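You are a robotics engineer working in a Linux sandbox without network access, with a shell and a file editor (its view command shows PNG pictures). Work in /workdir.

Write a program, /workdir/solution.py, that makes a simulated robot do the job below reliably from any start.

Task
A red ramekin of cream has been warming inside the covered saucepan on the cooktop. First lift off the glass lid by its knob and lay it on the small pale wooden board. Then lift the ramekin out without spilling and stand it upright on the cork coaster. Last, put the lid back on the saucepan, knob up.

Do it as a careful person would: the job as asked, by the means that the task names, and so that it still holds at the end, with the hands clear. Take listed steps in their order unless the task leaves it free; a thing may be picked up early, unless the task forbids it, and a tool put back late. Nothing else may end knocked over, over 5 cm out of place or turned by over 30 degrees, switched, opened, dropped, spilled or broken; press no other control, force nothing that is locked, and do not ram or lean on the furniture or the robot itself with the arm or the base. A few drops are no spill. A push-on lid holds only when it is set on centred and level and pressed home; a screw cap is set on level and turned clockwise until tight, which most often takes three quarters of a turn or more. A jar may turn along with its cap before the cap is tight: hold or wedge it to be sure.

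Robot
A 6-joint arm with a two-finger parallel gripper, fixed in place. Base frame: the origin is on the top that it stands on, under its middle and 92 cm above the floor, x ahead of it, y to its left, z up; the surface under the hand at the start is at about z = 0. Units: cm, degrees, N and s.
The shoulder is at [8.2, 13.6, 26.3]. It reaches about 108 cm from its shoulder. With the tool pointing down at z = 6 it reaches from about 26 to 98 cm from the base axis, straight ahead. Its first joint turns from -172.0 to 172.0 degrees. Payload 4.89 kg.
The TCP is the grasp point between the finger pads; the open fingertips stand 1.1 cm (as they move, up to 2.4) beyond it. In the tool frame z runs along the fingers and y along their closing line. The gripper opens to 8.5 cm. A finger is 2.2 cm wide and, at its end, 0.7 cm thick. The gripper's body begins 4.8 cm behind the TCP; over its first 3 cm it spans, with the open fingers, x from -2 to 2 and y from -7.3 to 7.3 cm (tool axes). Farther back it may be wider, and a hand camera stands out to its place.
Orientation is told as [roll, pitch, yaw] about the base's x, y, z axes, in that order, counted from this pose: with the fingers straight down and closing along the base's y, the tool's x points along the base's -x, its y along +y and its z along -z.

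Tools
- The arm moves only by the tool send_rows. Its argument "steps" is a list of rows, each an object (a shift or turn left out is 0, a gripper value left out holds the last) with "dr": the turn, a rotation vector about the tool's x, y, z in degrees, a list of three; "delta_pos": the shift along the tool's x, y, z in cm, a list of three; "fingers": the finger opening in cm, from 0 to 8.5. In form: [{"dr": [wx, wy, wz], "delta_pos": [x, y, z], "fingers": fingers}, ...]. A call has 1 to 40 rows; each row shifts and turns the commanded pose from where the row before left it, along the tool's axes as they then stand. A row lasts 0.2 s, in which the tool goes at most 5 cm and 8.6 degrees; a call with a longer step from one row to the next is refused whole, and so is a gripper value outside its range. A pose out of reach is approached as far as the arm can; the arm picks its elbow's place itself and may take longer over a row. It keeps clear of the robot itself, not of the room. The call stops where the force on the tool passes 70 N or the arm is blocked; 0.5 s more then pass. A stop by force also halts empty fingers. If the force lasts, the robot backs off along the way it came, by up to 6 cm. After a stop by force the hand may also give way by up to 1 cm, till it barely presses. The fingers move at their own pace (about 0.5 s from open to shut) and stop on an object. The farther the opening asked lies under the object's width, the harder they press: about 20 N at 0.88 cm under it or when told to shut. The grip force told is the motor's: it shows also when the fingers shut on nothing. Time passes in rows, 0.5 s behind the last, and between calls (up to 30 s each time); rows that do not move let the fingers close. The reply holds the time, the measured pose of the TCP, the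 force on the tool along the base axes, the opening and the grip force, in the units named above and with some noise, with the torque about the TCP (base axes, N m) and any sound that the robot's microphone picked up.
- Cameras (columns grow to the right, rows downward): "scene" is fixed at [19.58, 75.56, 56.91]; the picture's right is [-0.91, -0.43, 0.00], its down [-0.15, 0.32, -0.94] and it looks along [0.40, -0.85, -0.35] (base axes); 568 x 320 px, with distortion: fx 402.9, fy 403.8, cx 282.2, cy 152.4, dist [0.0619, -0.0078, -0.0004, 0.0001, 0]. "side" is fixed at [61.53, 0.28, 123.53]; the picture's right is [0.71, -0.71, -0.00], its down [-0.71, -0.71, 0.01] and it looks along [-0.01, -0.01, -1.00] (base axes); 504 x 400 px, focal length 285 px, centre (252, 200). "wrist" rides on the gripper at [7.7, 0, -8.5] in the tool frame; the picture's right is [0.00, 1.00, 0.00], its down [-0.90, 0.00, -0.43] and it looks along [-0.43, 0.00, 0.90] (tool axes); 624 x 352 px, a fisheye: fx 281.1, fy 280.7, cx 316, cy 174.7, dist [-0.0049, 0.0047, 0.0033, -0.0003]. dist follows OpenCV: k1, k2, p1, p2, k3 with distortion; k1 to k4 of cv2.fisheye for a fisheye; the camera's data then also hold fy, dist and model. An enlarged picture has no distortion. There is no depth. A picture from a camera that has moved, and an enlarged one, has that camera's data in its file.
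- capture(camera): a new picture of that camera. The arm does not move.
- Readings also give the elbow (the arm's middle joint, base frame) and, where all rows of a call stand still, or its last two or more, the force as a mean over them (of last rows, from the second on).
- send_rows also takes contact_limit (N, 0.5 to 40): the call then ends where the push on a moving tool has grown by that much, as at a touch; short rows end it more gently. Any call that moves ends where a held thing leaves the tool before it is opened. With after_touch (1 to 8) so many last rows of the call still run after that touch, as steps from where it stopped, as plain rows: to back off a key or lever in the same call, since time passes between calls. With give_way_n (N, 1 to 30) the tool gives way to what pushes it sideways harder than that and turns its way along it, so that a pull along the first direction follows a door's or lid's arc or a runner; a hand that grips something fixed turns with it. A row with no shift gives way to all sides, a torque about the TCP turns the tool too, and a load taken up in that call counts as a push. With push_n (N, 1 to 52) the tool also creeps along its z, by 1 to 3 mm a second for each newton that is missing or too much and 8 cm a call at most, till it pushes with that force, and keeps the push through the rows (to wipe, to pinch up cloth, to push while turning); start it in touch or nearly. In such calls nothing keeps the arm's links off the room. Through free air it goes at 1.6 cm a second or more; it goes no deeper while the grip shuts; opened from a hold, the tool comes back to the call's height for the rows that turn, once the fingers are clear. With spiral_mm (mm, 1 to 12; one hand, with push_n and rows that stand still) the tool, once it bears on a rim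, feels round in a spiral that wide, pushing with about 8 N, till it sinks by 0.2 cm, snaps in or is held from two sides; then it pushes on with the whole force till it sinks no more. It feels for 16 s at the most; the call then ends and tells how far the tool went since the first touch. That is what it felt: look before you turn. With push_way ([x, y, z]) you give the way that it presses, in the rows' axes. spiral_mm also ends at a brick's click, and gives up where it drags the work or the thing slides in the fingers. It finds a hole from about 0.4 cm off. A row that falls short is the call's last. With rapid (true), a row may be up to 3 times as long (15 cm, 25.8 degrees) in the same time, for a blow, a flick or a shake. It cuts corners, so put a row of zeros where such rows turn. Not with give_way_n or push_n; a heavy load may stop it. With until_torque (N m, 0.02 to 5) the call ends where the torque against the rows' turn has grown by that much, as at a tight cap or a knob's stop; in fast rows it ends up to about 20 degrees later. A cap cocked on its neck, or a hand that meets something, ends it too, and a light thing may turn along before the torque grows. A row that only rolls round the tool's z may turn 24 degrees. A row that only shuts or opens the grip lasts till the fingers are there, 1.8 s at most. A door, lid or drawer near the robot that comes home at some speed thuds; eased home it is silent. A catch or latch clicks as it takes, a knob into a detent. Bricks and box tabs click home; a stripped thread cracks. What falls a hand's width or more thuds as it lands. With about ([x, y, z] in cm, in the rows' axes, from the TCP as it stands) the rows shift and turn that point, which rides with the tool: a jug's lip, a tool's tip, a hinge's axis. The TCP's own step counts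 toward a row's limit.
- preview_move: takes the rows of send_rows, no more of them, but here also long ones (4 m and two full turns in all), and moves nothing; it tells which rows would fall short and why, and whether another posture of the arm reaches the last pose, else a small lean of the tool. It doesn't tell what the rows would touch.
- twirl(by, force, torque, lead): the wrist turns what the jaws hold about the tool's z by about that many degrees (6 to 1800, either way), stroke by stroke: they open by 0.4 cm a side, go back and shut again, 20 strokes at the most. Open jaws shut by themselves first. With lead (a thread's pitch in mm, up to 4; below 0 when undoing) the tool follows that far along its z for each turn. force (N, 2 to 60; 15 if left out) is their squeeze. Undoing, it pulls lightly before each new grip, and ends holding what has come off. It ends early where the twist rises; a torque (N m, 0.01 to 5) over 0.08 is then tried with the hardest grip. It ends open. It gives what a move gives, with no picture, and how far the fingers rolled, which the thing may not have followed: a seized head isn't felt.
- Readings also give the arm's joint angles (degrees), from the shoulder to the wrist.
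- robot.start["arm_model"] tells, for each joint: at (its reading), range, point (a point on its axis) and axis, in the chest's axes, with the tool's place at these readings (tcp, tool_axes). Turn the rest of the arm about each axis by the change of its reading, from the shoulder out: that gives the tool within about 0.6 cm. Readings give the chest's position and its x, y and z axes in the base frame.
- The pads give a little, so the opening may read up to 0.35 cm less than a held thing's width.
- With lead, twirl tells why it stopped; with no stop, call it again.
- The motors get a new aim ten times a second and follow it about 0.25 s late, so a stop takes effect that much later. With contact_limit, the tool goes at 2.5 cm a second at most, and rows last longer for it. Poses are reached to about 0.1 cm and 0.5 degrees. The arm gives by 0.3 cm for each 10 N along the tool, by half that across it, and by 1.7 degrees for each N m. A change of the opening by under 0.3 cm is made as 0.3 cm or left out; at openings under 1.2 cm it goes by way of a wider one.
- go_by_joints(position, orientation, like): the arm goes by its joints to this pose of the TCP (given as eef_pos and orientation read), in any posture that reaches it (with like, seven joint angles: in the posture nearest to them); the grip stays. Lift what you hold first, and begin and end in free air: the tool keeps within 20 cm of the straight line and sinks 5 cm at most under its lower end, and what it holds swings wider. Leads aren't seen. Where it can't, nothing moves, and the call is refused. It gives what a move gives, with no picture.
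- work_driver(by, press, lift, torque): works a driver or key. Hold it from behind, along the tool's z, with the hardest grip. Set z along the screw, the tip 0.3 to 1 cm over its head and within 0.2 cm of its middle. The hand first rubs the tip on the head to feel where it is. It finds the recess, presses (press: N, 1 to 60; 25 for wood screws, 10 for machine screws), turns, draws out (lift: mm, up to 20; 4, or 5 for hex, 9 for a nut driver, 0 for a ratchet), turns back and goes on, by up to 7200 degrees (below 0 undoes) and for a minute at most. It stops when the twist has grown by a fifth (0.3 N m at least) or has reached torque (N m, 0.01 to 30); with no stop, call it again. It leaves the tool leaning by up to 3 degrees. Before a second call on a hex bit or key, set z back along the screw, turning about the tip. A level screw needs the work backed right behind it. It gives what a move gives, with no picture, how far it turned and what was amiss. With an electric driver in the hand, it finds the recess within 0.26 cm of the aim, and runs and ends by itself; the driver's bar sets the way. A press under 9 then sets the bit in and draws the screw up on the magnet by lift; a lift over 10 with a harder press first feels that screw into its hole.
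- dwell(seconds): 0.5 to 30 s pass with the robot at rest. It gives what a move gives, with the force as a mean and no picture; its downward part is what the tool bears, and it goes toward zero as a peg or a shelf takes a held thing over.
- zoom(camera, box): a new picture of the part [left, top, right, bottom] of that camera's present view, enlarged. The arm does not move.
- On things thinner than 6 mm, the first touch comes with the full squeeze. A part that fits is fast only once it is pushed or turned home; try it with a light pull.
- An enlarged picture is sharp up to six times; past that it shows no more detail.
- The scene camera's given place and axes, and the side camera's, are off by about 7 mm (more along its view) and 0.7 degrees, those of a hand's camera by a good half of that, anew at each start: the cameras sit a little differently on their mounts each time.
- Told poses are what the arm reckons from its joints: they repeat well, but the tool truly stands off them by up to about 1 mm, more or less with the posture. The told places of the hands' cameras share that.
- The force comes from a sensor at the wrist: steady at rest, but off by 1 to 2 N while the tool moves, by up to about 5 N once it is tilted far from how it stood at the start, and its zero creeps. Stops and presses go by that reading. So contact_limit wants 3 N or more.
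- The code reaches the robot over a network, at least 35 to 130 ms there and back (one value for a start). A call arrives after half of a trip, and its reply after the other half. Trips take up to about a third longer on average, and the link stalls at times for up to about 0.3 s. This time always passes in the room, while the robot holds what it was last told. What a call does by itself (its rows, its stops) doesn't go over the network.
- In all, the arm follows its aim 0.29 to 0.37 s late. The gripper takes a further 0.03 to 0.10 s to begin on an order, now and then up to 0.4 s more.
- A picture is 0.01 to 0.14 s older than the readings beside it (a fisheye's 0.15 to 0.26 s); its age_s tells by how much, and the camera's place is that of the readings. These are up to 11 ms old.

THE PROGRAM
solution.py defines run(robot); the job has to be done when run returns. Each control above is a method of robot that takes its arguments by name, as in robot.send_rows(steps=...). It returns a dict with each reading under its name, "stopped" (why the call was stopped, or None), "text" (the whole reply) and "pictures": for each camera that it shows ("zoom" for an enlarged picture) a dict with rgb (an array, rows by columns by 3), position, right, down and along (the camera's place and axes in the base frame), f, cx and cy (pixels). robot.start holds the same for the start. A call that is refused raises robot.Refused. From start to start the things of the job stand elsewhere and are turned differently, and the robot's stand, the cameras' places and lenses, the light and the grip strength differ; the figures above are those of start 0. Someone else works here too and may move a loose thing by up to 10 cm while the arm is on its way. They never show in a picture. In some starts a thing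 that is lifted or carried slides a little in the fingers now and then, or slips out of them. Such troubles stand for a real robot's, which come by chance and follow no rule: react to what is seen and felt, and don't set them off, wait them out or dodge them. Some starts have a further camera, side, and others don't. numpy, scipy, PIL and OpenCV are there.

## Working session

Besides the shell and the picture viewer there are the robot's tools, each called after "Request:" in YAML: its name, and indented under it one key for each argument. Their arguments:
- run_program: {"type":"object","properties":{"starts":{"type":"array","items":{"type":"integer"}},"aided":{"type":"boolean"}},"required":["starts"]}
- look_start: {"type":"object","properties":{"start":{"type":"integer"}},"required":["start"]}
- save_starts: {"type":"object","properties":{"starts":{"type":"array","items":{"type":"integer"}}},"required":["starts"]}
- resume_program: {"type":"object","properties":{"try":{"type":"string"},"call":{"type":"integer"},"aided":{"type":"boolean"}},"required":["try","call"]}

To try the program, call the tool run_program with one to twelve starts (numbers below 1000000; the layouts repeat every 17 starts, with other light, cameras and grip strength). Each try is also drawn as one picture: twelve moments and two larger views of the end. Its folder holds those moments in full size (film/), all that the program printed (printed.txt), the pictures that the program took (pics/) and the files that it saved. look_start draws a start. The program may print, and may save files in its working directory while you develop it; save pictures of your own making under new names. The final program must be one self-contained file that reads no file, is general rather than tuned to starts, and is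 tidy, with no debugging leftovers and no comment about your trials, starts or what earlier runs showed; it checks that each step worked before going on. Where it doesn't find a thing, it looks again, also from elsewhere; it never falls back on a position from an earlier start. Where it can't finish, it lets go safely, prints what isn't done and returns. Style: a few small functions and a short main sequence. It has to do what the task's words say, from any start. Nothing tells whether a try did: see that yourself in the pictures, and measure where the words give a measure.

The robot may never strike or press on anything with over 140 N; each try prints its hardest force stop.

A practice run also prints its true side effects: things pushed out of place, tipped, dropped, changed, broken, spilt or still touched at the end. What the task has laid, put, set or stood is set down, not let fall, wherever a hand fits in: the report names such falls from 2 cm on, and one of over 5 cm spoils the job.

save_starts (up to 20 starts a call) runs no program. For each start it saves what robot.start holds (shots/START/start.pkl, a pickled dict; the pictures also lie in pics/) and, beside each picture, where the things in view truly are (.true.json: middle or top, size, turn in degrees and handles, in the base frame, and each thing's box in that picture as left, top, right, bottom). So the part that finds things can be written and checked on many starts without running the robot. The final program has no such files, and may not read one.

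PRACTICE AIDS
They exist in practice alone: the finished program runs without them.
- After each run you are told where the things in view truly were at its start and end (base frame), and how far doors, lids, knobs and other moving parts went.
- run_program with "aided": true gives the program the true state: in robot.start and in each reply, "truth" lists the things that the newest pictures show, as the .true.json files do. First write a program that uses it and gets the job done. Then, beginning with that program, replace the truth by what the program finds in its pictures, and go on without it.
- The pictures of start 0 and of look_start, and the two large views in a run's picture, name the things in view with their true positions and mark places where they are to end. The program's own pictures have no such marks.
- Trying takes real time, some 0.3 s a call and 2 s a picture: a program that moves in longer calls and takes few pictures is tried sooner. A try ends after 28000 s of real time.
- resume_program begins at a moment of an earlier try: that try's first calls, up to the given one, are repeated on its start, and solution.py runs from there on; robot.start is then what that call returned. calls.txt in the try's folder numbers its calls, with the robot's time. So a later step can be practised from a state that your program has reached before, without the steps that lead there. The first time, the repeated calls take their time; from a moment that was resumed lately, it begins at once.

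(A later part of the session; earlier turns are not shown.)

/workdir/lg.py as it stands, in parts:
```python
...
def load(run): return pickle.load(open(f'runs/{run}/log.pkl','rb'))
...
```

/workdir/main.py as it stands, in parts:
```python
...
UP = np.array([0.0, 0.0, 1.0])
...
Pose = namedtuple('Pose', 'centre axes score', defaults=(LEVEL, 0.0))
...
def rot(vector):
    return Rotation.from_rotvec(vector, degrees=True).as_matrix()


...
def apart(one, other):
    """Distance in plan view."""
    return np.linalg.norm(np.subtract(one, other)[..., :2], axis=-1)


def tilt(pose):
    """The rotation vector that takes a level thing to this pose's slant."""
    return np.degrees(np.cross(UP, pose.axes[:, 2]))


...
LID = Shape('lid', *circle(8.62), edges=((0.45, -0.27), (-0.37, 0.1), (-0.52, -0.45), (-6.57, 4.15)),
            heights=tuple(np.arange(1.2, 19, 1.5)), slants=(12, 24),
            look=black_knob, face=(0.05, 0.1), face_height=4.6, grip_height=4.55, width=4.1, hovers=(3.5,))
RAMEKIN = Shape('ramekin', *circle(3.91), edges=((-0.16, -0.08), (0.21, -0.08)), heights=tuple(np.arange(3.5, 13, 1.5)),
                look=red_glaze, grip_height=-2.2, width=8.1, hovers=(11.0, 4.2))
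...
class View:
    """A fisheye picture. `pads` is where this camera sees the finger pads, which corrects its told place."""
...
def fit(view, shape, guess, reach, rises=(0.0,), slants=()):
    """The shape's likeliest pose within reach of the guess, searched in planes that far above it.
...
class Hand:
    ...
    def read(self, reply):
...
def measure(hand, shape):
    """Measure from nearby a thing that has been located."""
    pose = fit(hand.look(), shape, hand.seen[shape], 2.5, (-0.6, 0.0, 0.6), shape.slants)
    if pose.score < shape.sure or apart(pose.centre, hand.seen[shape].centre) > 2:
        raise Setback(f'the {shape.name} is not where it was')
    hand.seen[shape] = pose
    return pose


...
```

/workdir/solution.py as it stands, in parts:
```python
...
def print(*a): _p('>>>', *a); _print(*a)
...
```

```bash
cd /workdir && python - <<'E'
s=open('main.py').read()
a="2.5, (-0.6, 0.0, 0.6), shape.slants)"
assert s.count(a)==1
s=s.replace(a,"2.5, np.arange(-1.8, 0.7, 0.6), shape.slants)")
open('main.py','w').write(s)
E
cat > t44.py <<'E'
import pickle,glob,numpy as np
from multiprocessing import Pool
from main import *
N={'lid':('saucepan lid',-1.7,LID),'ramekin':('ramekin',2.1,RAMEKIN)}
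def job(f):
    out=[]; rng=np.random.default_rng(1)
    for i,l in enumerate(pickle.load(open(f,'rb'))):
        if len(l)<7 or l[0] not in N or l[5]<8.4 or l[2][2]>30: continue
        n,dz,sh=N[l[0]]; t=l[4].get(n)
        if not t or t['tilt']>1: continue
        v=View(l[1],l[2],l[3],Pose(*l[6])); c=np.array(t['centre'])+dz*UP
        if apart(c,l[2])>2: continue
        g=Pose(c+rng.normal(0,.25,3)+rng.choice([0,1.0])*UP,rot(np.r_[rng.normal(0,1.5,2),0]))
        p=fit(v,sh,g,2.5,np.arange(-1.8,0.7,0.6),sh.slants)
        out.append((l[0],[*(p.centre-c),np.linalg.norm(tilt(p)),p.score]))
    return out
with Pool(2) as P: R=sum(P.map(job,[f for f in sorted(glob.glob('runs/0*/log.pkl')) if 'runs/009'<f]),[])
for n in N:
    A=np.array([r[1] for r in R if r[0]==n])
    print(n,len(A),'z mean/sd',A[:,2].mean().round(3),A[:,2].std().round(3),'|z|>.3',(abs(A[:,2])>.3).sum(),'max xy',np.linalg.norm(A[:,:2],axis=1).max().round(2),'max tilt',A[:,3].max().round(1),'min score',A[:,4].min().round(2))
E
python t44.py; cp main.py solution.py; cp main.py main_v6.py; python -m pyflakes solution.py 2>&1 | head; awk 'length>120' solution.py
```

```text
lid 123 z mean/sd -0.022 0.061 |z|>.3 1 max xy 0.19 max tilt 2.5 min score 0.67
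ramekin 86 z mean/sd 0.009 0.049 |z|>.3 0 max xy 0.18 max tilt 2.1 min score 0.71
python3.13: No module named pyflakes
```

Request:
run_program:
  starts: [102,103,104,105,106,107,108,109,110]

```text
start 102: the program ran to its end; ended at 213 s after 111 calls; force stops 0; side effects: none; picture: runs/028_start102/film.png
truly, at the start (base frame, cm): saucepan lid middle [91.0, 20.8, 17.7], turned -45.0 degrees; wooden trivet middle [51.3, -10.7, 1.5], turned -168.0 degrees; ramekin middle [91.0, 20.8, 8.8], turned -45.0 degrees; cork coaster middle [33.8, -26.9, 0.4], turned 179.0 degrees; saucepan middle [96.9, 14.9, 11.1], turned -45.0 degrees; microwave door middle [70.9, -11.4, 13.7], turned to 0.0 degrees (shut 0.0, open 95.0); microwave time dial middle [53.7, -25.6, 14.0], turned to 0.0 degrees (shut 0.0, open 240.0)
truly, at the end (base frame, cm): saucepan lid middle [91.0, 20.8, 17.7], turned -48.0 degrees; wooden trivet middle [51.3, -10.7, 1.5], turned -168.0 degrees; ramekin middle [33.6, -26.9, 2.9], turned -96.0 degrees; cork coaster middle [33.8, -26.9, 0.4], turned 179.0 degrees; saucepan middle [96.9, 14.9, 11.1], turned -45.0 degrees; microwave time dial middle [53.7, -25.6, 14.0], turned to 0.0 degrees (shut 0.0, open 240.0); microwave door middle [70.9, -11.4, 13.7], turned to 0.0 degrees (shut 0.0, open 95.0); microwave stop button middle [56.1, -24.5, 6.0], slid to -0.0 (shut 0.0, open 0.3); microwave start button middle [52.7, -27.9, 6.0], slid to -0.0 (shut 0.0, open 0.3); air fryer temperature dial middle [51.6, -45.5, 27.9], turned to 0.0 degrees (shut 0.0, open 180.0); microwave middle [78.4, -26.1, 13.0], turned -135.0 degrees; air fryer time dial middle [45.5, -51.6, 27.9], turned to 0.0 degrees (shut 0.0, open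 180.0)
truly, parts that move: microwave door turns from 0 (shut) to 95 (open) degrees: 0 at the start, 0 to 0 on the way, 0 at the end; microwave time dial turns from 0 (shut) to 240 (open) degrees: 0 at the start, 0 to 0 on the way, 0 at the end; microwave stop button slides from 0 (shut) to 3 (open) mm: -0 at the start, -0 to -0 on the way, -0 at the end; microwave start button slides from 0 (shut) to 3 (open) mm: -0 at the start, -0 to -0 on the way, -0 at the end; air fryer temperature dial turns from 0 (shut) to 180 (open) degrees: 0 at the start, 0 to 0 on the way, 0 at the end; air fryer time dial turns from 0 (shut) to 180 (open) degrees: 0 at the start, 0 to 0 on the way, 0 at the end; air fryer basket slides from 0 (shut) to 190 (open) mm: 0 at the start, 0 to 0 on the way, 0 at the end; right cooktop dial turns from 0 (shut) to 150 (open) degrees: 0 at the start, 0 to 0 on the way, 0 at the end
Done: lay the lid on the board.
Setback: the ramekin slid in the fingers.
Done: stand the ramekin on the coaster.
Done: put the lid back on the saucepan.

start 103: the program ran to its end; ended at 183 s after 101 calls; force stops 0; side effects: none; picture: runs/028_start103/film.png
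truly, at the start (base frame, cm): saucepan lid middle [91.0, 20.8, 17.7], turned -45.0 degrees; wooden trivet middle [64.4, -4.0, 1.5], turned -137.0 degrees; ramekin middle [91.0, 20.8, 8.8], turned -45.0 degrees; cork coaster middle [46.3, -3.4, 0.4], turned 144.0 degrees; saucepan middle [96.9, 14.9, 11.1], turned -45.0 degrees; microwave time dial middle [53.7, -25.6, 14.0], turned to 0.0 degrees (shut 0.0, open 240.0); microwave door middle [70.9, -11.4, 13.7], turned to 0.0 degrees (shut 0.0, open 95.0); air fryer temperature dial middle [51.6, -45.5, 27.9], turned to 0.0 degrees (shut 0.0, open 180.0); microwave stop button middle [56.1, -24.5, 6.0], slid to -0.0 (shut 0.0, open 0.3); microwave start button middle [52.7, -27.9, 6.0], slid to -0.0 (shut 0.0, open 0.3); microwave middle [78.4, -26.1, 13.0], turned -135.0 degrees; air fryer time dial middle [45.5, -51.6, 27.9], turned to 0.0 degrees (shut 0.0, open 180.0); air fryer middle [49.5, -49.5, 14.9], turned -135.0 degrees; air fryer basket middle [44.8, -44.7, 6.7], slid to 0.0 (shut 0.0, open 19.0)
truly, at the end (base frame, cm): saucepan lid middle [90.9, 20.7, 17.8], turned -46.0 degrees; wooden trivet middle [64.4, -4.0, 1.5], turned -137.0 degrees; ramekin middle [46.1, -3.7, 2.9], turned -64.0 degrees; cork coaster middle [46.3, -3.4, 0.4], turned 144.0 degrees; saucepan middle [96.9, 14.9, 11.1], turned -45.0 degrees; microwave time dial middle [53.7, -25.6, 14.0], turned to 0.0 degrees (shut 0.0, open 240.0); microwave door middle [70.9, -11.4, 13.7], turned to 0.0 degrees (shut 0.0, open 95.0); microwave stop button middle [56.1, -24.5, 6.0], slid to -0.0 (shut 0.0, open 0.3); microwave start button middle [52.7, -27.9, 6.0], slid to -0.0 (shut 0.0, open 0.3); air fryer temperature dial middle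 [51.6, -45.5, 27.9], turned to 0.0 degrees (shut 0.0, open 180.0); microwave middle [78.4, -26.1, 13.0], turned -135.0 degrees; air fryer time dial middle [45.5, -51.6, 27.9], turned to 0.0 degrees (shut 0.0, open 180.0)
truly, parts that move: microwave time dial turns from 0 (shut) to 240 (open) degrees: 0 at the start, 0 to 0 on the way, 0 at the end; microwave door turns from 0 (shut) to 95 (open) degrees: 0 at the start, 0 to 0 on the way, 0 at the end; air fryer temperature dial turns from 0 (shut) to 180 (open) degrees: 0 at the start, 0 to 0 on the way, 0 at the end; microwave stop button slides from 0 (shut) to 3 (open) mm: -0 at the start, -0 to -0 on the way, -0 at the end; microwave start button slides from 0 (shut) to 3 (open) mm: -0 at the start, -0 to -0 on the way, -0 at the end; air fryer time dial turns from 0 (shut) to 180 (open) degrees: 0 at the start, 0 to 0 on the way, 0 at the end; air fryer basket slides from 0 (shut) to 190 (open) mm: 0 at the start, 0 to 0 on the way, 0 at the end; right cooktop dial turns from 0 (shut) to 150 (open) degrees: 0 at the start, 0 to 0 on the way, 0 at the end
Done: lay the lid on the board.
Done: stand the ramekin on the coaster.
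Done: put the lid back on the saucepan.

start 104: the program ran to its end; ended at 206 s after 114 calls; force stops 0; side effects: none; picture: runs/028_start104/film.png
truly, at the start (base frame, cm): saucepan lid middle [91.0, 20.7, 17.7], turned -45.0 degrees; wooden trivet middle [61.2, -0.1, 1.5], turned 142.0 degrees; ramekin middle [91.0, 20.7, 8.8], turned -45.0 degrees; cork coaster middle [36.2, -21.2, 0.4], turned 71.0 degrees; saucepan middle [96.9, 14.8, 11.1], turned -45.0 degrees; air fryer temperature dial middle [51.6, -45.5, 27.9], turned to 0.0 degrees (shut 0.0, open 180.0); air fryer time dial middle [45.5, -51.6, 27.9], turned to 0.0 degrees (shut 0.0, open 180.0); microwave time dial middle [53.7, -25.6, 14.0], turned to 0.0 degrees (shut 0.0, open 240.0); air fryer middle [49.5, -49.5, 14.9], turned -135.0 degrees; air fryer basket middle [44.8, -44.8, 6.7], slid to 0.0 (shut 0.0, open 19.0); microwave start button middle [52.7, -28.0, 6.0], slid to -0.0 (shut 0.0, open 0.3); microwave stop button middle [56.1, -24.6, 6.0], slid to -0.0 (shut 0.0, open 0.3); cereal bowl middle [75.1, -44.1, 45.8], turned -124.0 degrees; wine glass middle [38.5, -63.3, 13.1], turned -45.0 degrees; microwave middle [78.4, -26.1, 13.0], turned -135.0 degrees; microwave door middle [70.9, -11.4, 13.7], turned to 0.0 degrees (shut 0.0, open 95.0)
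truly, at the end (base frame, cm): saucepan lid middle [91.0, 20.9, 17.8], turned -51.0 degrees; wooden trivet middle [61.1, -0.1, 1.5], turned 142.0 degrees; ramekin middle [35.8, -21.1, 2.9], turned -94.0 degrees; cork coaster middle [36.2, -21.2, 0.4], turned 71.0 degrees; saucepan middle [96.9, 14.8, 11.1], turned -45.0 degrees; microwave time dial middle [53.7, -25.6, 14.0], turned to 0.0 degrees (shut 0.0, open 240.0); microwave door middle [70.9, -11.4, 13.7], turned to 0.0 degrees (shut 0.0, open 95.0); microwave stop button middle [56.1, -24.6, 6.0], slid to -0.0 (shut 0.0, open 0.3); microwave start button middle [52.7, -28.0, 6.0], slid to -0.0 (shut 0.0, open 0.3); air fryer temperature dial middle [51.6, -45.5, 27.9], turned to 0.0 degrees (shut 0.0, open 180.0); microwave middle [78.4, -26.1, 13.0], turned -135.0 degrees; air fryer time dial middle [45.5, -51.6, 27.9], turned to 0.0 degrees (shut 0.0, open 180.0)
truly, parts that move: air fryer temperature dial turns from 0 (shut) to 180 (open) degrees: 0 at the start, 0 to 0 on the way, 0 at the end; air fryer time dial turns from 0 (shut) to 180 (open) degrees: 0 at the start, 0 to 0 on the way, 0 at the end; microwave time dial turns from 0 (shut) to 240 (open) degrees: 0 at the start, 0 to 0 on the way, 0 at the end; air fryer basket slides from 0 (shut) to 190 (open) mm: 0 at the start, 0 to 0 on the way, 0 at the end; microwave start button slides from 0 (shut) to 3 (open) mm: -0 at the start, -0 to -0 on the way, -0 at the end; microwave stop button slides from 0 (shut) to 3 (open) mm: -0 at the start, -0 to -0 on the way, -0 at the end; microwave door turns from 0 (shut) to 95 (open) degrees: 0 at the start, 0 to 0 on the way, 0 at the end; right cooktop dial turns from 0 (shut) to 150 (open) degrees: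 0 at the start, 0 to 0 on the way, 0 at the end
Done: lay the lid on the board.
Done: stand the ramekin on the coaster.
Setback: the lid slipped out of the fingers.
Done: put the lid back on the saucepan.

start 105: the program ran to its end; ended at 180 s after 95 calls; force stops 0; side effects: none; picture: runs/028_start105/film.png
truly, at the start (base frame, cm): saucepan lid middle [87.4, 24.3, 17.7], turned -45.0 degrees; wooden trivet middle [59.8, 5.5, 1.5], turned 118.0 degrees; ramekin middle [87.4, 24.3, 8.8], turned -45.0 degrees; cork coaster middle [36.2, -16.7, 0.4], turned 170.0 degrees; saucepan middle [93.3, 18.4, 11.1], turned -45.0 degrees; microwave door middle [67.3, -7.9, 13.7], turned to 0.0 degrees (shut 0.0, open 95.0); microwave time dial middle [50.2, -22.0, 14.0], turned to 0.0 degrees (shut 0.0, open 240.0); right cooktop dial middle [70.2, 28.9, 5.5], turned to 0.0 degrees (shut 0.0, open 150.0)
truly, at the end (base frame, cm): saucepan lid middle [87.4, 24.2, 17.8], turned -46.0 degrees; wooden trivet middle [59.8, 5.5, 1.5], turned 118.0 degrees; ramekin middle [35.8, -16.7, 2.9], turned -91.0 degrees; cork coaster middle [36.2, -16.7, 0.4], turned 170.0 degrees; saucepan middle [93.3, 18.4, 11.1], turned -45.0 degrees; microwave time dial middle [50.2, -22.0, 14.0], turned to 0.0 degrees (shut 0.0, open 240.0); microwave door middle [67.3, -7.9, 13.7], turned to 0.0 degrees (shut 0.0, open 95.0); microwave stop button middle [52.6, -21.0, 6.0], slid to -0.0 (shut 0.0, open 0.3); microwave start button middle [49.2, -24.4, 6.0], slid to -0.0 (shut 0.0, open 0.3); air fryer temperature dial middle [48.1, -41.9, 27.9], turned to 0.0 degrees (shut 0.0, open 180.0); microwave middle [74.9, -22.5, 13.0], turned -135.0 degrees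; air fryer time dial middle [42.0, -48.0, 27.9], turned to 0.0 degrees (shut 0.0, open 180.0); cereal bowl middle [71.6, -40.6, 45.8], turned -124.0 degrees; air fryer middle [46.0, -45.9, 14.9], turned -135.0 degrees
truly, parts that move: microwave door turns from 0 (shut) to 95 (open) degrees: 0 at the start, 0 to 0 on the way, 0 at the end; microwave time dial turns from 0 (shut) to 240 (open) degrees: 0 at the start, 0 to 0 on the way, 0 at the end; right cooktop dial turns from 0 (shut) to 150 (open) degrees: 0 at the start, 0 to 0 on the way, 0 at the end; microwave stop button slides from 0 (shut) to 3 (open) mm: -0 at the start, -0 to -0 on the way, -0 at the end; microwave start button slides from 0 (shut) to 3 (open) mm: -0 at the start, -0 to -0 on the way, -0 at the end; air fryer temperature dial turns from 0 (shut) to 180 (open) degrees: 0 at the start, 0 to 0 on the way, 0 at the end; air fryer time dial turns from 0 (shut) to 180 (open) degrees: 0 at the start, 0 to 0 on the way, 0 at the end; air fryer basket slides from 0 (shut) to 190 (open) mm: 0 at the start, 0 to 0 on the way, 0 at the end
Done: lay the lid on the board.
Done: stand the ramekin on the coaster.
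Done: put the lid back on the saucepan.

start 106: the program ran to its end; ended at 171 s after 95 calls; force stops 0; side effects: none; picture: runs/028_start106/film.png
truly, at the start (base frame, cm): saucepan lid middle [91.0, 20.8, 17.7], turned -45.0 degrees; wooden trivet middle [65.3, 2.9, 1.5], turned -110.0 degrees; ramekin middle [91.0, 20.8, 8.8], turned -45.0 degrees; cork coaster middle [40.9, -7.6, 0.4], turned 127.0 degrees; saucepan middle [96.9, 14.9, 11.1], turned -45.0 degrees; microwave door middle [70.9, -11.4, 13.7], turned to 0.0 degrees (shut 0.0, open 95.0); microwave time dial middle [53.7, -25.6, 14.0], turned to 0.0 degrees (shut 0.0, open 240.0)
truly, at the end (base frame, cm): saucepan lid middle [90.9, 20.9, 17.7], turned -45.0 degrees; wooden trivet middle [65.3, 2.9, 1.5], turned -110.0 degrees; ramekin middle [40.6, -7.5, 2.9], turned -71.0 degrees; cork coaster middle [40.9, -7.6, 0.4], turned 127.0 degrees; saucepan middle [96.9, 14.9, 11.1], turned -45.0 degrees; microwave time dial middle [53.7, -25.6, 14.0], turned to 0.0 degrees (shut 0.0, open 240.0); microwave door middle [70.9, -11.4, 13.7], turned to 0.0 degrees (shut 0.0, open 95.0); microwave stop button middle [56.1, -24.5, 6.0], slid to -0.0 (shut 0.0, open 0.3); microwave start button middle [52.7, -27.9, 6.0], slid to -0.0 (shut 0.0, open 0.3); air fryer temperature dial middle [51.6, -45.5, 27.9], turned to 0.0 degrees (shut 0.0, open 180.0); microwave middle [78.4, -26.1, 13.0], turned -135.0 degrees; air fryer time dial middle [45.5, -51.6, 27.9], turned to 0.0 degrees (shut 0.0, open 180.0)
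truly, parts that move: microwave door turns from 0 (shut) to 95 (open) degrees: 0 at the start, 0 to 0 on the way, 0 at the end; microwave time dial turns from 0 (shut) to 240 (open) degrees: 0 at the start, 0 to 0 on the way, 0 at the end; microwave stop button slides from 0 (shut) to 3 (open) mm: -0 at the start, -0 to -0 on the way, -0 at the end; microwave start button slides from 0 (shut) to 3 (open) mm: -0 at the start, -0 to -0 on the way, -0 at the end; air fryer temperature dial turns from 0 (shut) to 180 (open) degrees: 0 at the start, 0 to 0 on the way, 0 at the end; air fryer time dial turns from 0 (shut) to 180 (open) degrees: 0 at the start, 0 to 0 on the way, 0 at the end; right cooktop dial turns from 0 (shut) to 150 (open) degrees: 0 at the start, 0 to 0 on the way, 0 at the end; left cooktop dial turns from 0 (shut) to 150 (open) degrees: 0 at the start, 0 to 0 on the way, 0 at the end
Done: lay the lid on the board.
Done: stand the ramekin on the coaster.
Done: put the lid back on the saucepan.

start 107: the program ran to its end; ended at 172 s after 95 calls; force stops 0; side effects: none; picture: runs/028_start107/film.png
truly, at the start (base frame, cm): saucepan lid middle [87.5, 24.3, 17.7], turned -45.0 degrees; wooden trivet middle [65.1, 2.1, 1.5], turned 46.0 degrees; ramekin middle [87.4, 24.3, 8.8], turned -45.0 degrees; cork coaster middle [41.7, -7.1, 0.4], turned -8.0 degrees; saucepan middle [93.3, 18.4, 11.1], turned -45.0 degrees
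truly, at the end (base frame, cm): saucepan lid middle [87.4, 24.2, 17.8], turned -40.0 degrees; wooden trivet middle [65.1, 2.1, 1.5], turned 46.0 degrees; ramekin middle [41.4, -7.2, 2.9], turned -63.0 degrees; cork coaster middle [41.7, -7.1, 0.4], turned -8.0 degrees; saucepan middle [93.3, 18.4, 11.1], turned -45.0 degrees; microwave time dial middle [50.2, -22.0, 14.0], turned to 0.0 degrees (shut 0.0, open 240.0); microwave door middle [67.3, -7.9, 13.7], turned to 0.0 degrees (shut 0.0, open 95.0); microwave stop button middle [52.6, -21.0, 6.0], slid to -0.0 (shut 0.0, open 0.3); microwave start button middle [49.2, -24.4, 6.0], slid to -0.0 (shut 0.0, open 0.3); air fryer temperature dial middle [48.0, -42.0, 27.9], turned to 0.0 degrees (shut 0.0, open 180.0); microwave middle [74.9, -22.6, 13.0], turned -135.0 degrees; air fryer time dial middle [42.0, -48.0, 27.9], turned to 0.0 degrees (shut 0.0, open 180.0); air fryer middle [46.0, -46.0, 14.9], turned -135.0 degrees; air fryer basket middle [41.2, -41.2, 6.7], slid to 0.0 (shut 0.0, open 19.0)
truly, parts that move: microwave time dial turns from 0 (shut) to 240 (open) degrees: 0 at the start, 0 to 0 on the way, 0 at the end; microwave door turns from 0 (shut) to 95 (open) degrees: 0 at the start, 0 to 0 on the way, 0 at the end; microwave stop button slides from 0 (shut) to 3 (open) mm: -0 at the start, -0 to -0 on the way, -0 at the end; microwave start button slides from 0 (shut) to 3 (open) mm: -0 at the start, -0 to -0 on the way, -0 at the end; air fryer temperature dial turns from 0 (shut) to 180 (open) degrees: 0 at the start, 0 to 0 on the way, 0 at the end; air fryer time dial turns from 0 (shut) to 180 (open) degrees: 0 at the start, 0 to 0 on the way, 0 at the end; air fryer basket slides from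 0 (shut) to 190 (open) mm: 0 at the start, 0 to 0 on the way, 0 at the end; right cooktop dial turns from 0 (shut) to 150 (open) degrees: 0 at the start, 0 to 0 on the way, 0 at the end
Done: lay the lid on the board.
Done: stand the ramekin on the coaster.
Done: put the lid back on the saucepan.

start 108: the program ran to its end; ended at 182 s after 95 calls; force stops 0; side effects: none; picture: runs/028_start108/film.png
truly, at the start (base frame, cm): saucepan lid middle [98.1, 13.7, 17.7], turned -45.0 degrees; wooden trivet middle [72.4, -3.5, 1.5], turned -122.0 degrees; ramekin middle [98.1, 13.7, 8.8], turned -45.0 degrees; cork coaster middle [33.4, -21.1, 0.4], turned 123.0 degrees; saucepan middle [103.9, 7.8, 11.1], turned -45.0 degrees; right cooktop dial middle [80.8, 18.2, 5.5], turned to 0.0 degrees (shut 0.0, open 150.0)
truly, at the end (base frame, cm): saucepan lid middle [98.0, 13.6, 17.8], turned -45.0 degrees; wooden trivet middle [72.4, -3.5, 1.5], turned -122.0 degrees; ramekin middle [33.3, -20.9, 2.9], turned -121.0 degrees; cork coaster middle [33.4, -21.1, 0.4], turned 123.0 degrees; saucepan middle [103.9, 7.8, 11.1], turned -45.0 degrees; microwave time dial middle [60.8, -32.6, 14.0], turned to 0.0 degrees (shut 0.0, open 240.0); microwave door middle [77.9, -18.5, 13.7], turned to 0.0 degrees (shut 0.0, open 95.0); microwave stop button middle [63.2, -31.6, 6.0], slid to -0.0 (shut 0.0, open 0.3); microwave start button middle [59.8, -35.0, 6.0], slid to -0.0 (shut 0.0, open 0.3)
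truly, parts that move: right cooktop dial turns from 0 (shut) to 150 (open) degrees: 0 at the start, 0 to 0 on the way, 0 at the end; microwave time dial turns from 0 (shut) to 240 (open) degrees: 0 at the start, 0 to 0 on the way, 0 at the end; microwave door turns from 0 (shut) to 95 (open) degrees: 0 at the start, 0 to 0 on the way, 0 at the end; microwave stop button slides from 0 (shut) to 3 (open) mm: -0 at the start, -0 to -0 on the way, -0 at the end; microwave start button slides from 0 (shut) to 3 (open) mm: -0 at the start, -0 to -0 on the way, -0 at the end; air fryer temperature dial turns from 0 (shut) to 180 (open) degrees: 0 at the start, 0 to 0 on the way, 0 at the end; left cooktop dial turns from 0 (shut) to 150 (open) degrees: 0 at the start, 0 to 0 on the way, 0 at the end; towel drawer slides from 0 (shut) to 410 (open) mm: 0 at the start, 0 to 0 on the way, 0 at the end
Done: lay the lid on the board.
Done: stand the ramekin on the coaster.
Done: put the lid back on the saucepan.

start 109: the program ran to its end; ended at 181 s after 95 calls; force stops 0; side effects: none; picture: runs/028_start109/film.png
truly, at the start (base frame, cm): saucepan lid middle [91.0, 20.8, 17.7], turned -45.0 degrees; wooden trivet middle [59.1, 8.8, 1.5], turned -137.0 degrees; ramekin middle [91.0, 20.8, 8.8], turned -45.0 degrees; cork coaster middle [41.2, -14.0, 0.4], turned 115.0 degrees; saucepan middle [96.9, 14.9, 11.1], turned -45.0 degrees; microwave door middle [70.9, -11.4, 13.7], turned to 0.0 degrees (shut 0.0, open 95.0); right cooktop dial middle [73.7, 25.3, 5.5], turned to 0.0 degrees (shut 0.0, open 150.0)
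truly, at the end (base frame, cm): saucepan lid middle [90.9, 20.8, 17.7], turned -45.0 degrees; wooden trivet middle [59.1, 8.8, 1.5], turned -137.0 degrees; ramekin middle [40.9, -13.8, 2.9], turned -80.0 degrees; cork coaster middle [41.2, -14.0, 0.4], turned 115.0 degrees; saucepan middle [96.8, 14.9, 11.1], turned -45.0 degrees; microwave time dial middle [53.7, -25.6, 14.0], turned to 0.0 degrees (shut 0.0, open 240.0); microwave door middle [70.9, -11.4, 13.7], turned to 0.0 degrees (shut 0.0, open 95.0); microwave stop button middle [56.1, -24.5, 6.0], slid to -0.0 (shut 0.0, open 0.3); microwave start button middle [52.7, -27.9, 6.0], slid to -0.0 (shut 0.0, open 0.3); air fryer temperature dial middle [51.6, -45.5, 27.9], turned to 0.0 degrees (shut 0.0, open 180.0); microwave middle [78.4, -26.1, 13.0], turned -135.0 degrees; air fryer time dial middle [45.5, -51.6, 27.9], turned to 0.0 degrees (shut 0.0, open 180.0)
truly, parts that move: microwave door turns from 0 (shut) to 95 (open) degrees: 0 at the start, 0 to 0 on the way, 0 at the end; right cooktop dial turns from 0 (shut) to 150 (open) degrees: 0 at the start, 0 to 0 on the way, 0 at the end; microwave time dial turns from 0 (shut) to 240 (open) degrees: 0 at the start, 0 to 0 on the way, 0 at the end; microwave stop button slides from 0 (shut) to 3 (open) mm: -0 at the start, -0 to -0 on the way, -0 at the end; microwave start button slides from 0 (shut) to 3 (open) mm: -0 at the start, -0 to -0 on the way, -0 at the end; air fryer temperature dial turns from 0 (shut) to 180 (open) degrees: 0 at the start, 0 to 0 on the way, 0 at the end; air fryer time dial turns from 0 (shut) to 180 (open) degrees: 0 at the start, 0 to 0 on the way, 0 at the end; air fryer basket slides from 0 (shut) to 190 (open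) mm: 0 at the start, 0 to 0 on the way, 0 at the end
Done: lay the lid on the board.
Done: stand the ramekin on the coaster.
Done: put the lid back on the saucepan.

start 110: the program ran to its end; ended at 174 s after 95 calls; force stops 0; side effects: none; picture: runs/028_start110/film.png
truly, at the start (base frame, cm): saucepan lid middle [91.0, 20.8, 17.7], turned -45.0 degrees; wooden trivet middle [64.6, 1.7, 1.5], turned 98.0 degrees; ramekin middle [91.0, 20.8, 8.8], turned -45.0 degrees; cork coaster middle [34.8, -14.3, 0.4], turned -13.0 degrees; saucepan middle [96.9, 14.9, 11.1], turned -45.0 degrees; microwave door middle [70.9, -11.4, 13.7], turned to 0.0 degrees (shut 0.0, open 95.0); microwave time dial middle [53.7, -25.6, 14.0], turned to 0.0 degrees (shut 0.0, open 240.0); microwave stop button middle [56.1, -24.5, 6.0], slid to -0.0 (shut 0.0, open 0.3); right cooktop dial middle [73.7, 25.3, 5.5], turned to 0.0 degrees (shut 0.0, open 150.0); microwave start button middle [52.7, -27.9, 6.0], slid to -0.0 (shut 0.0, open 0.3)
truly, at the end (base frame, cm): saucepan lid middle [91.0, 20.7, 17.7], turned -46.0 degrees; wooden trivet middle [64.6, 1.7, 1.5], turned 98.0 degrees; ramekin middle [34.8, -14.7, 2.9], turned -85.0 degrees; cork coaster middle [34.8, -14.3, 0.4], turned -13.0 degrees; saucepan middle [96.9, 14.9, 11.1], turned -45.0 degrees; microwave time dial middle [53.7, -25.6, 14.0], turned to 0.0 degrees (shut 0.0, open 240.0); microwave door middle [70.9, -11.4, 13.7], turned to 0.0 degrees (shut 0.0, open 95.0); microwave stop button middle [56.1, -24.5, 6.0], slid to -0.0 (shut 0.0, open 0.3); microwave start button middle [52.7, -27.9, 6.0], slid to -0.0 (shut 0.0, open 0.3); air fryer temperature dial middle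 [51.6, -45.5, 27.9], turned to 0.0 degrees (shut 0.0, open 180.0); microwave middle [78.4, -26.1, 13.0], turned -135.0 degrees; air fryer time dial middle [45.5, -51.6, 27.9], turned to 0.0 degrees (shut 0.0, open 180.0)
truly, parts that move: microwave door turns from 0 (shut) to 95 (open) degrees: 0 at the start, 0 to 0 on the way, 0 at the end; microwave time dial turns from 0 (shut) to 240 (open) degrees: 0 at the start, 0 to 0 on the way, 0 at the end; microwave stop button slides from 0 (shut) to 3 (open) mm: -0 at the start, -0 to -0 on the way, -0 at the end; right cooktop dial turns from 0 (shut) to 150 (open) degrees: 0 at the start, 0 to 0 on the way, 0 at the end; microwave start button slides from 0 (shut) to 3 (open) mm: -0 at the start, -0 to -0 on the way, -0 at the end; air fryer temperature dial turns from 0 (shut) to 180 (open) degrees: 0 at the start, 0 to 0 on the way, 0 at the end; air fryer time dial turns from 0 (shut) to 180 (open) degrees: 0 at the start, 0 to 0 on the way, 0 at the end; air fryer basket slides from 0 (shut) to 190 (open) mm: 0 at the start, 0 to 0 on the way, 0 at the end
Done: lay the lid on the board.
Done: stand the ramekin on the coaster.
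Done: put the lid back on the saucepan.
```

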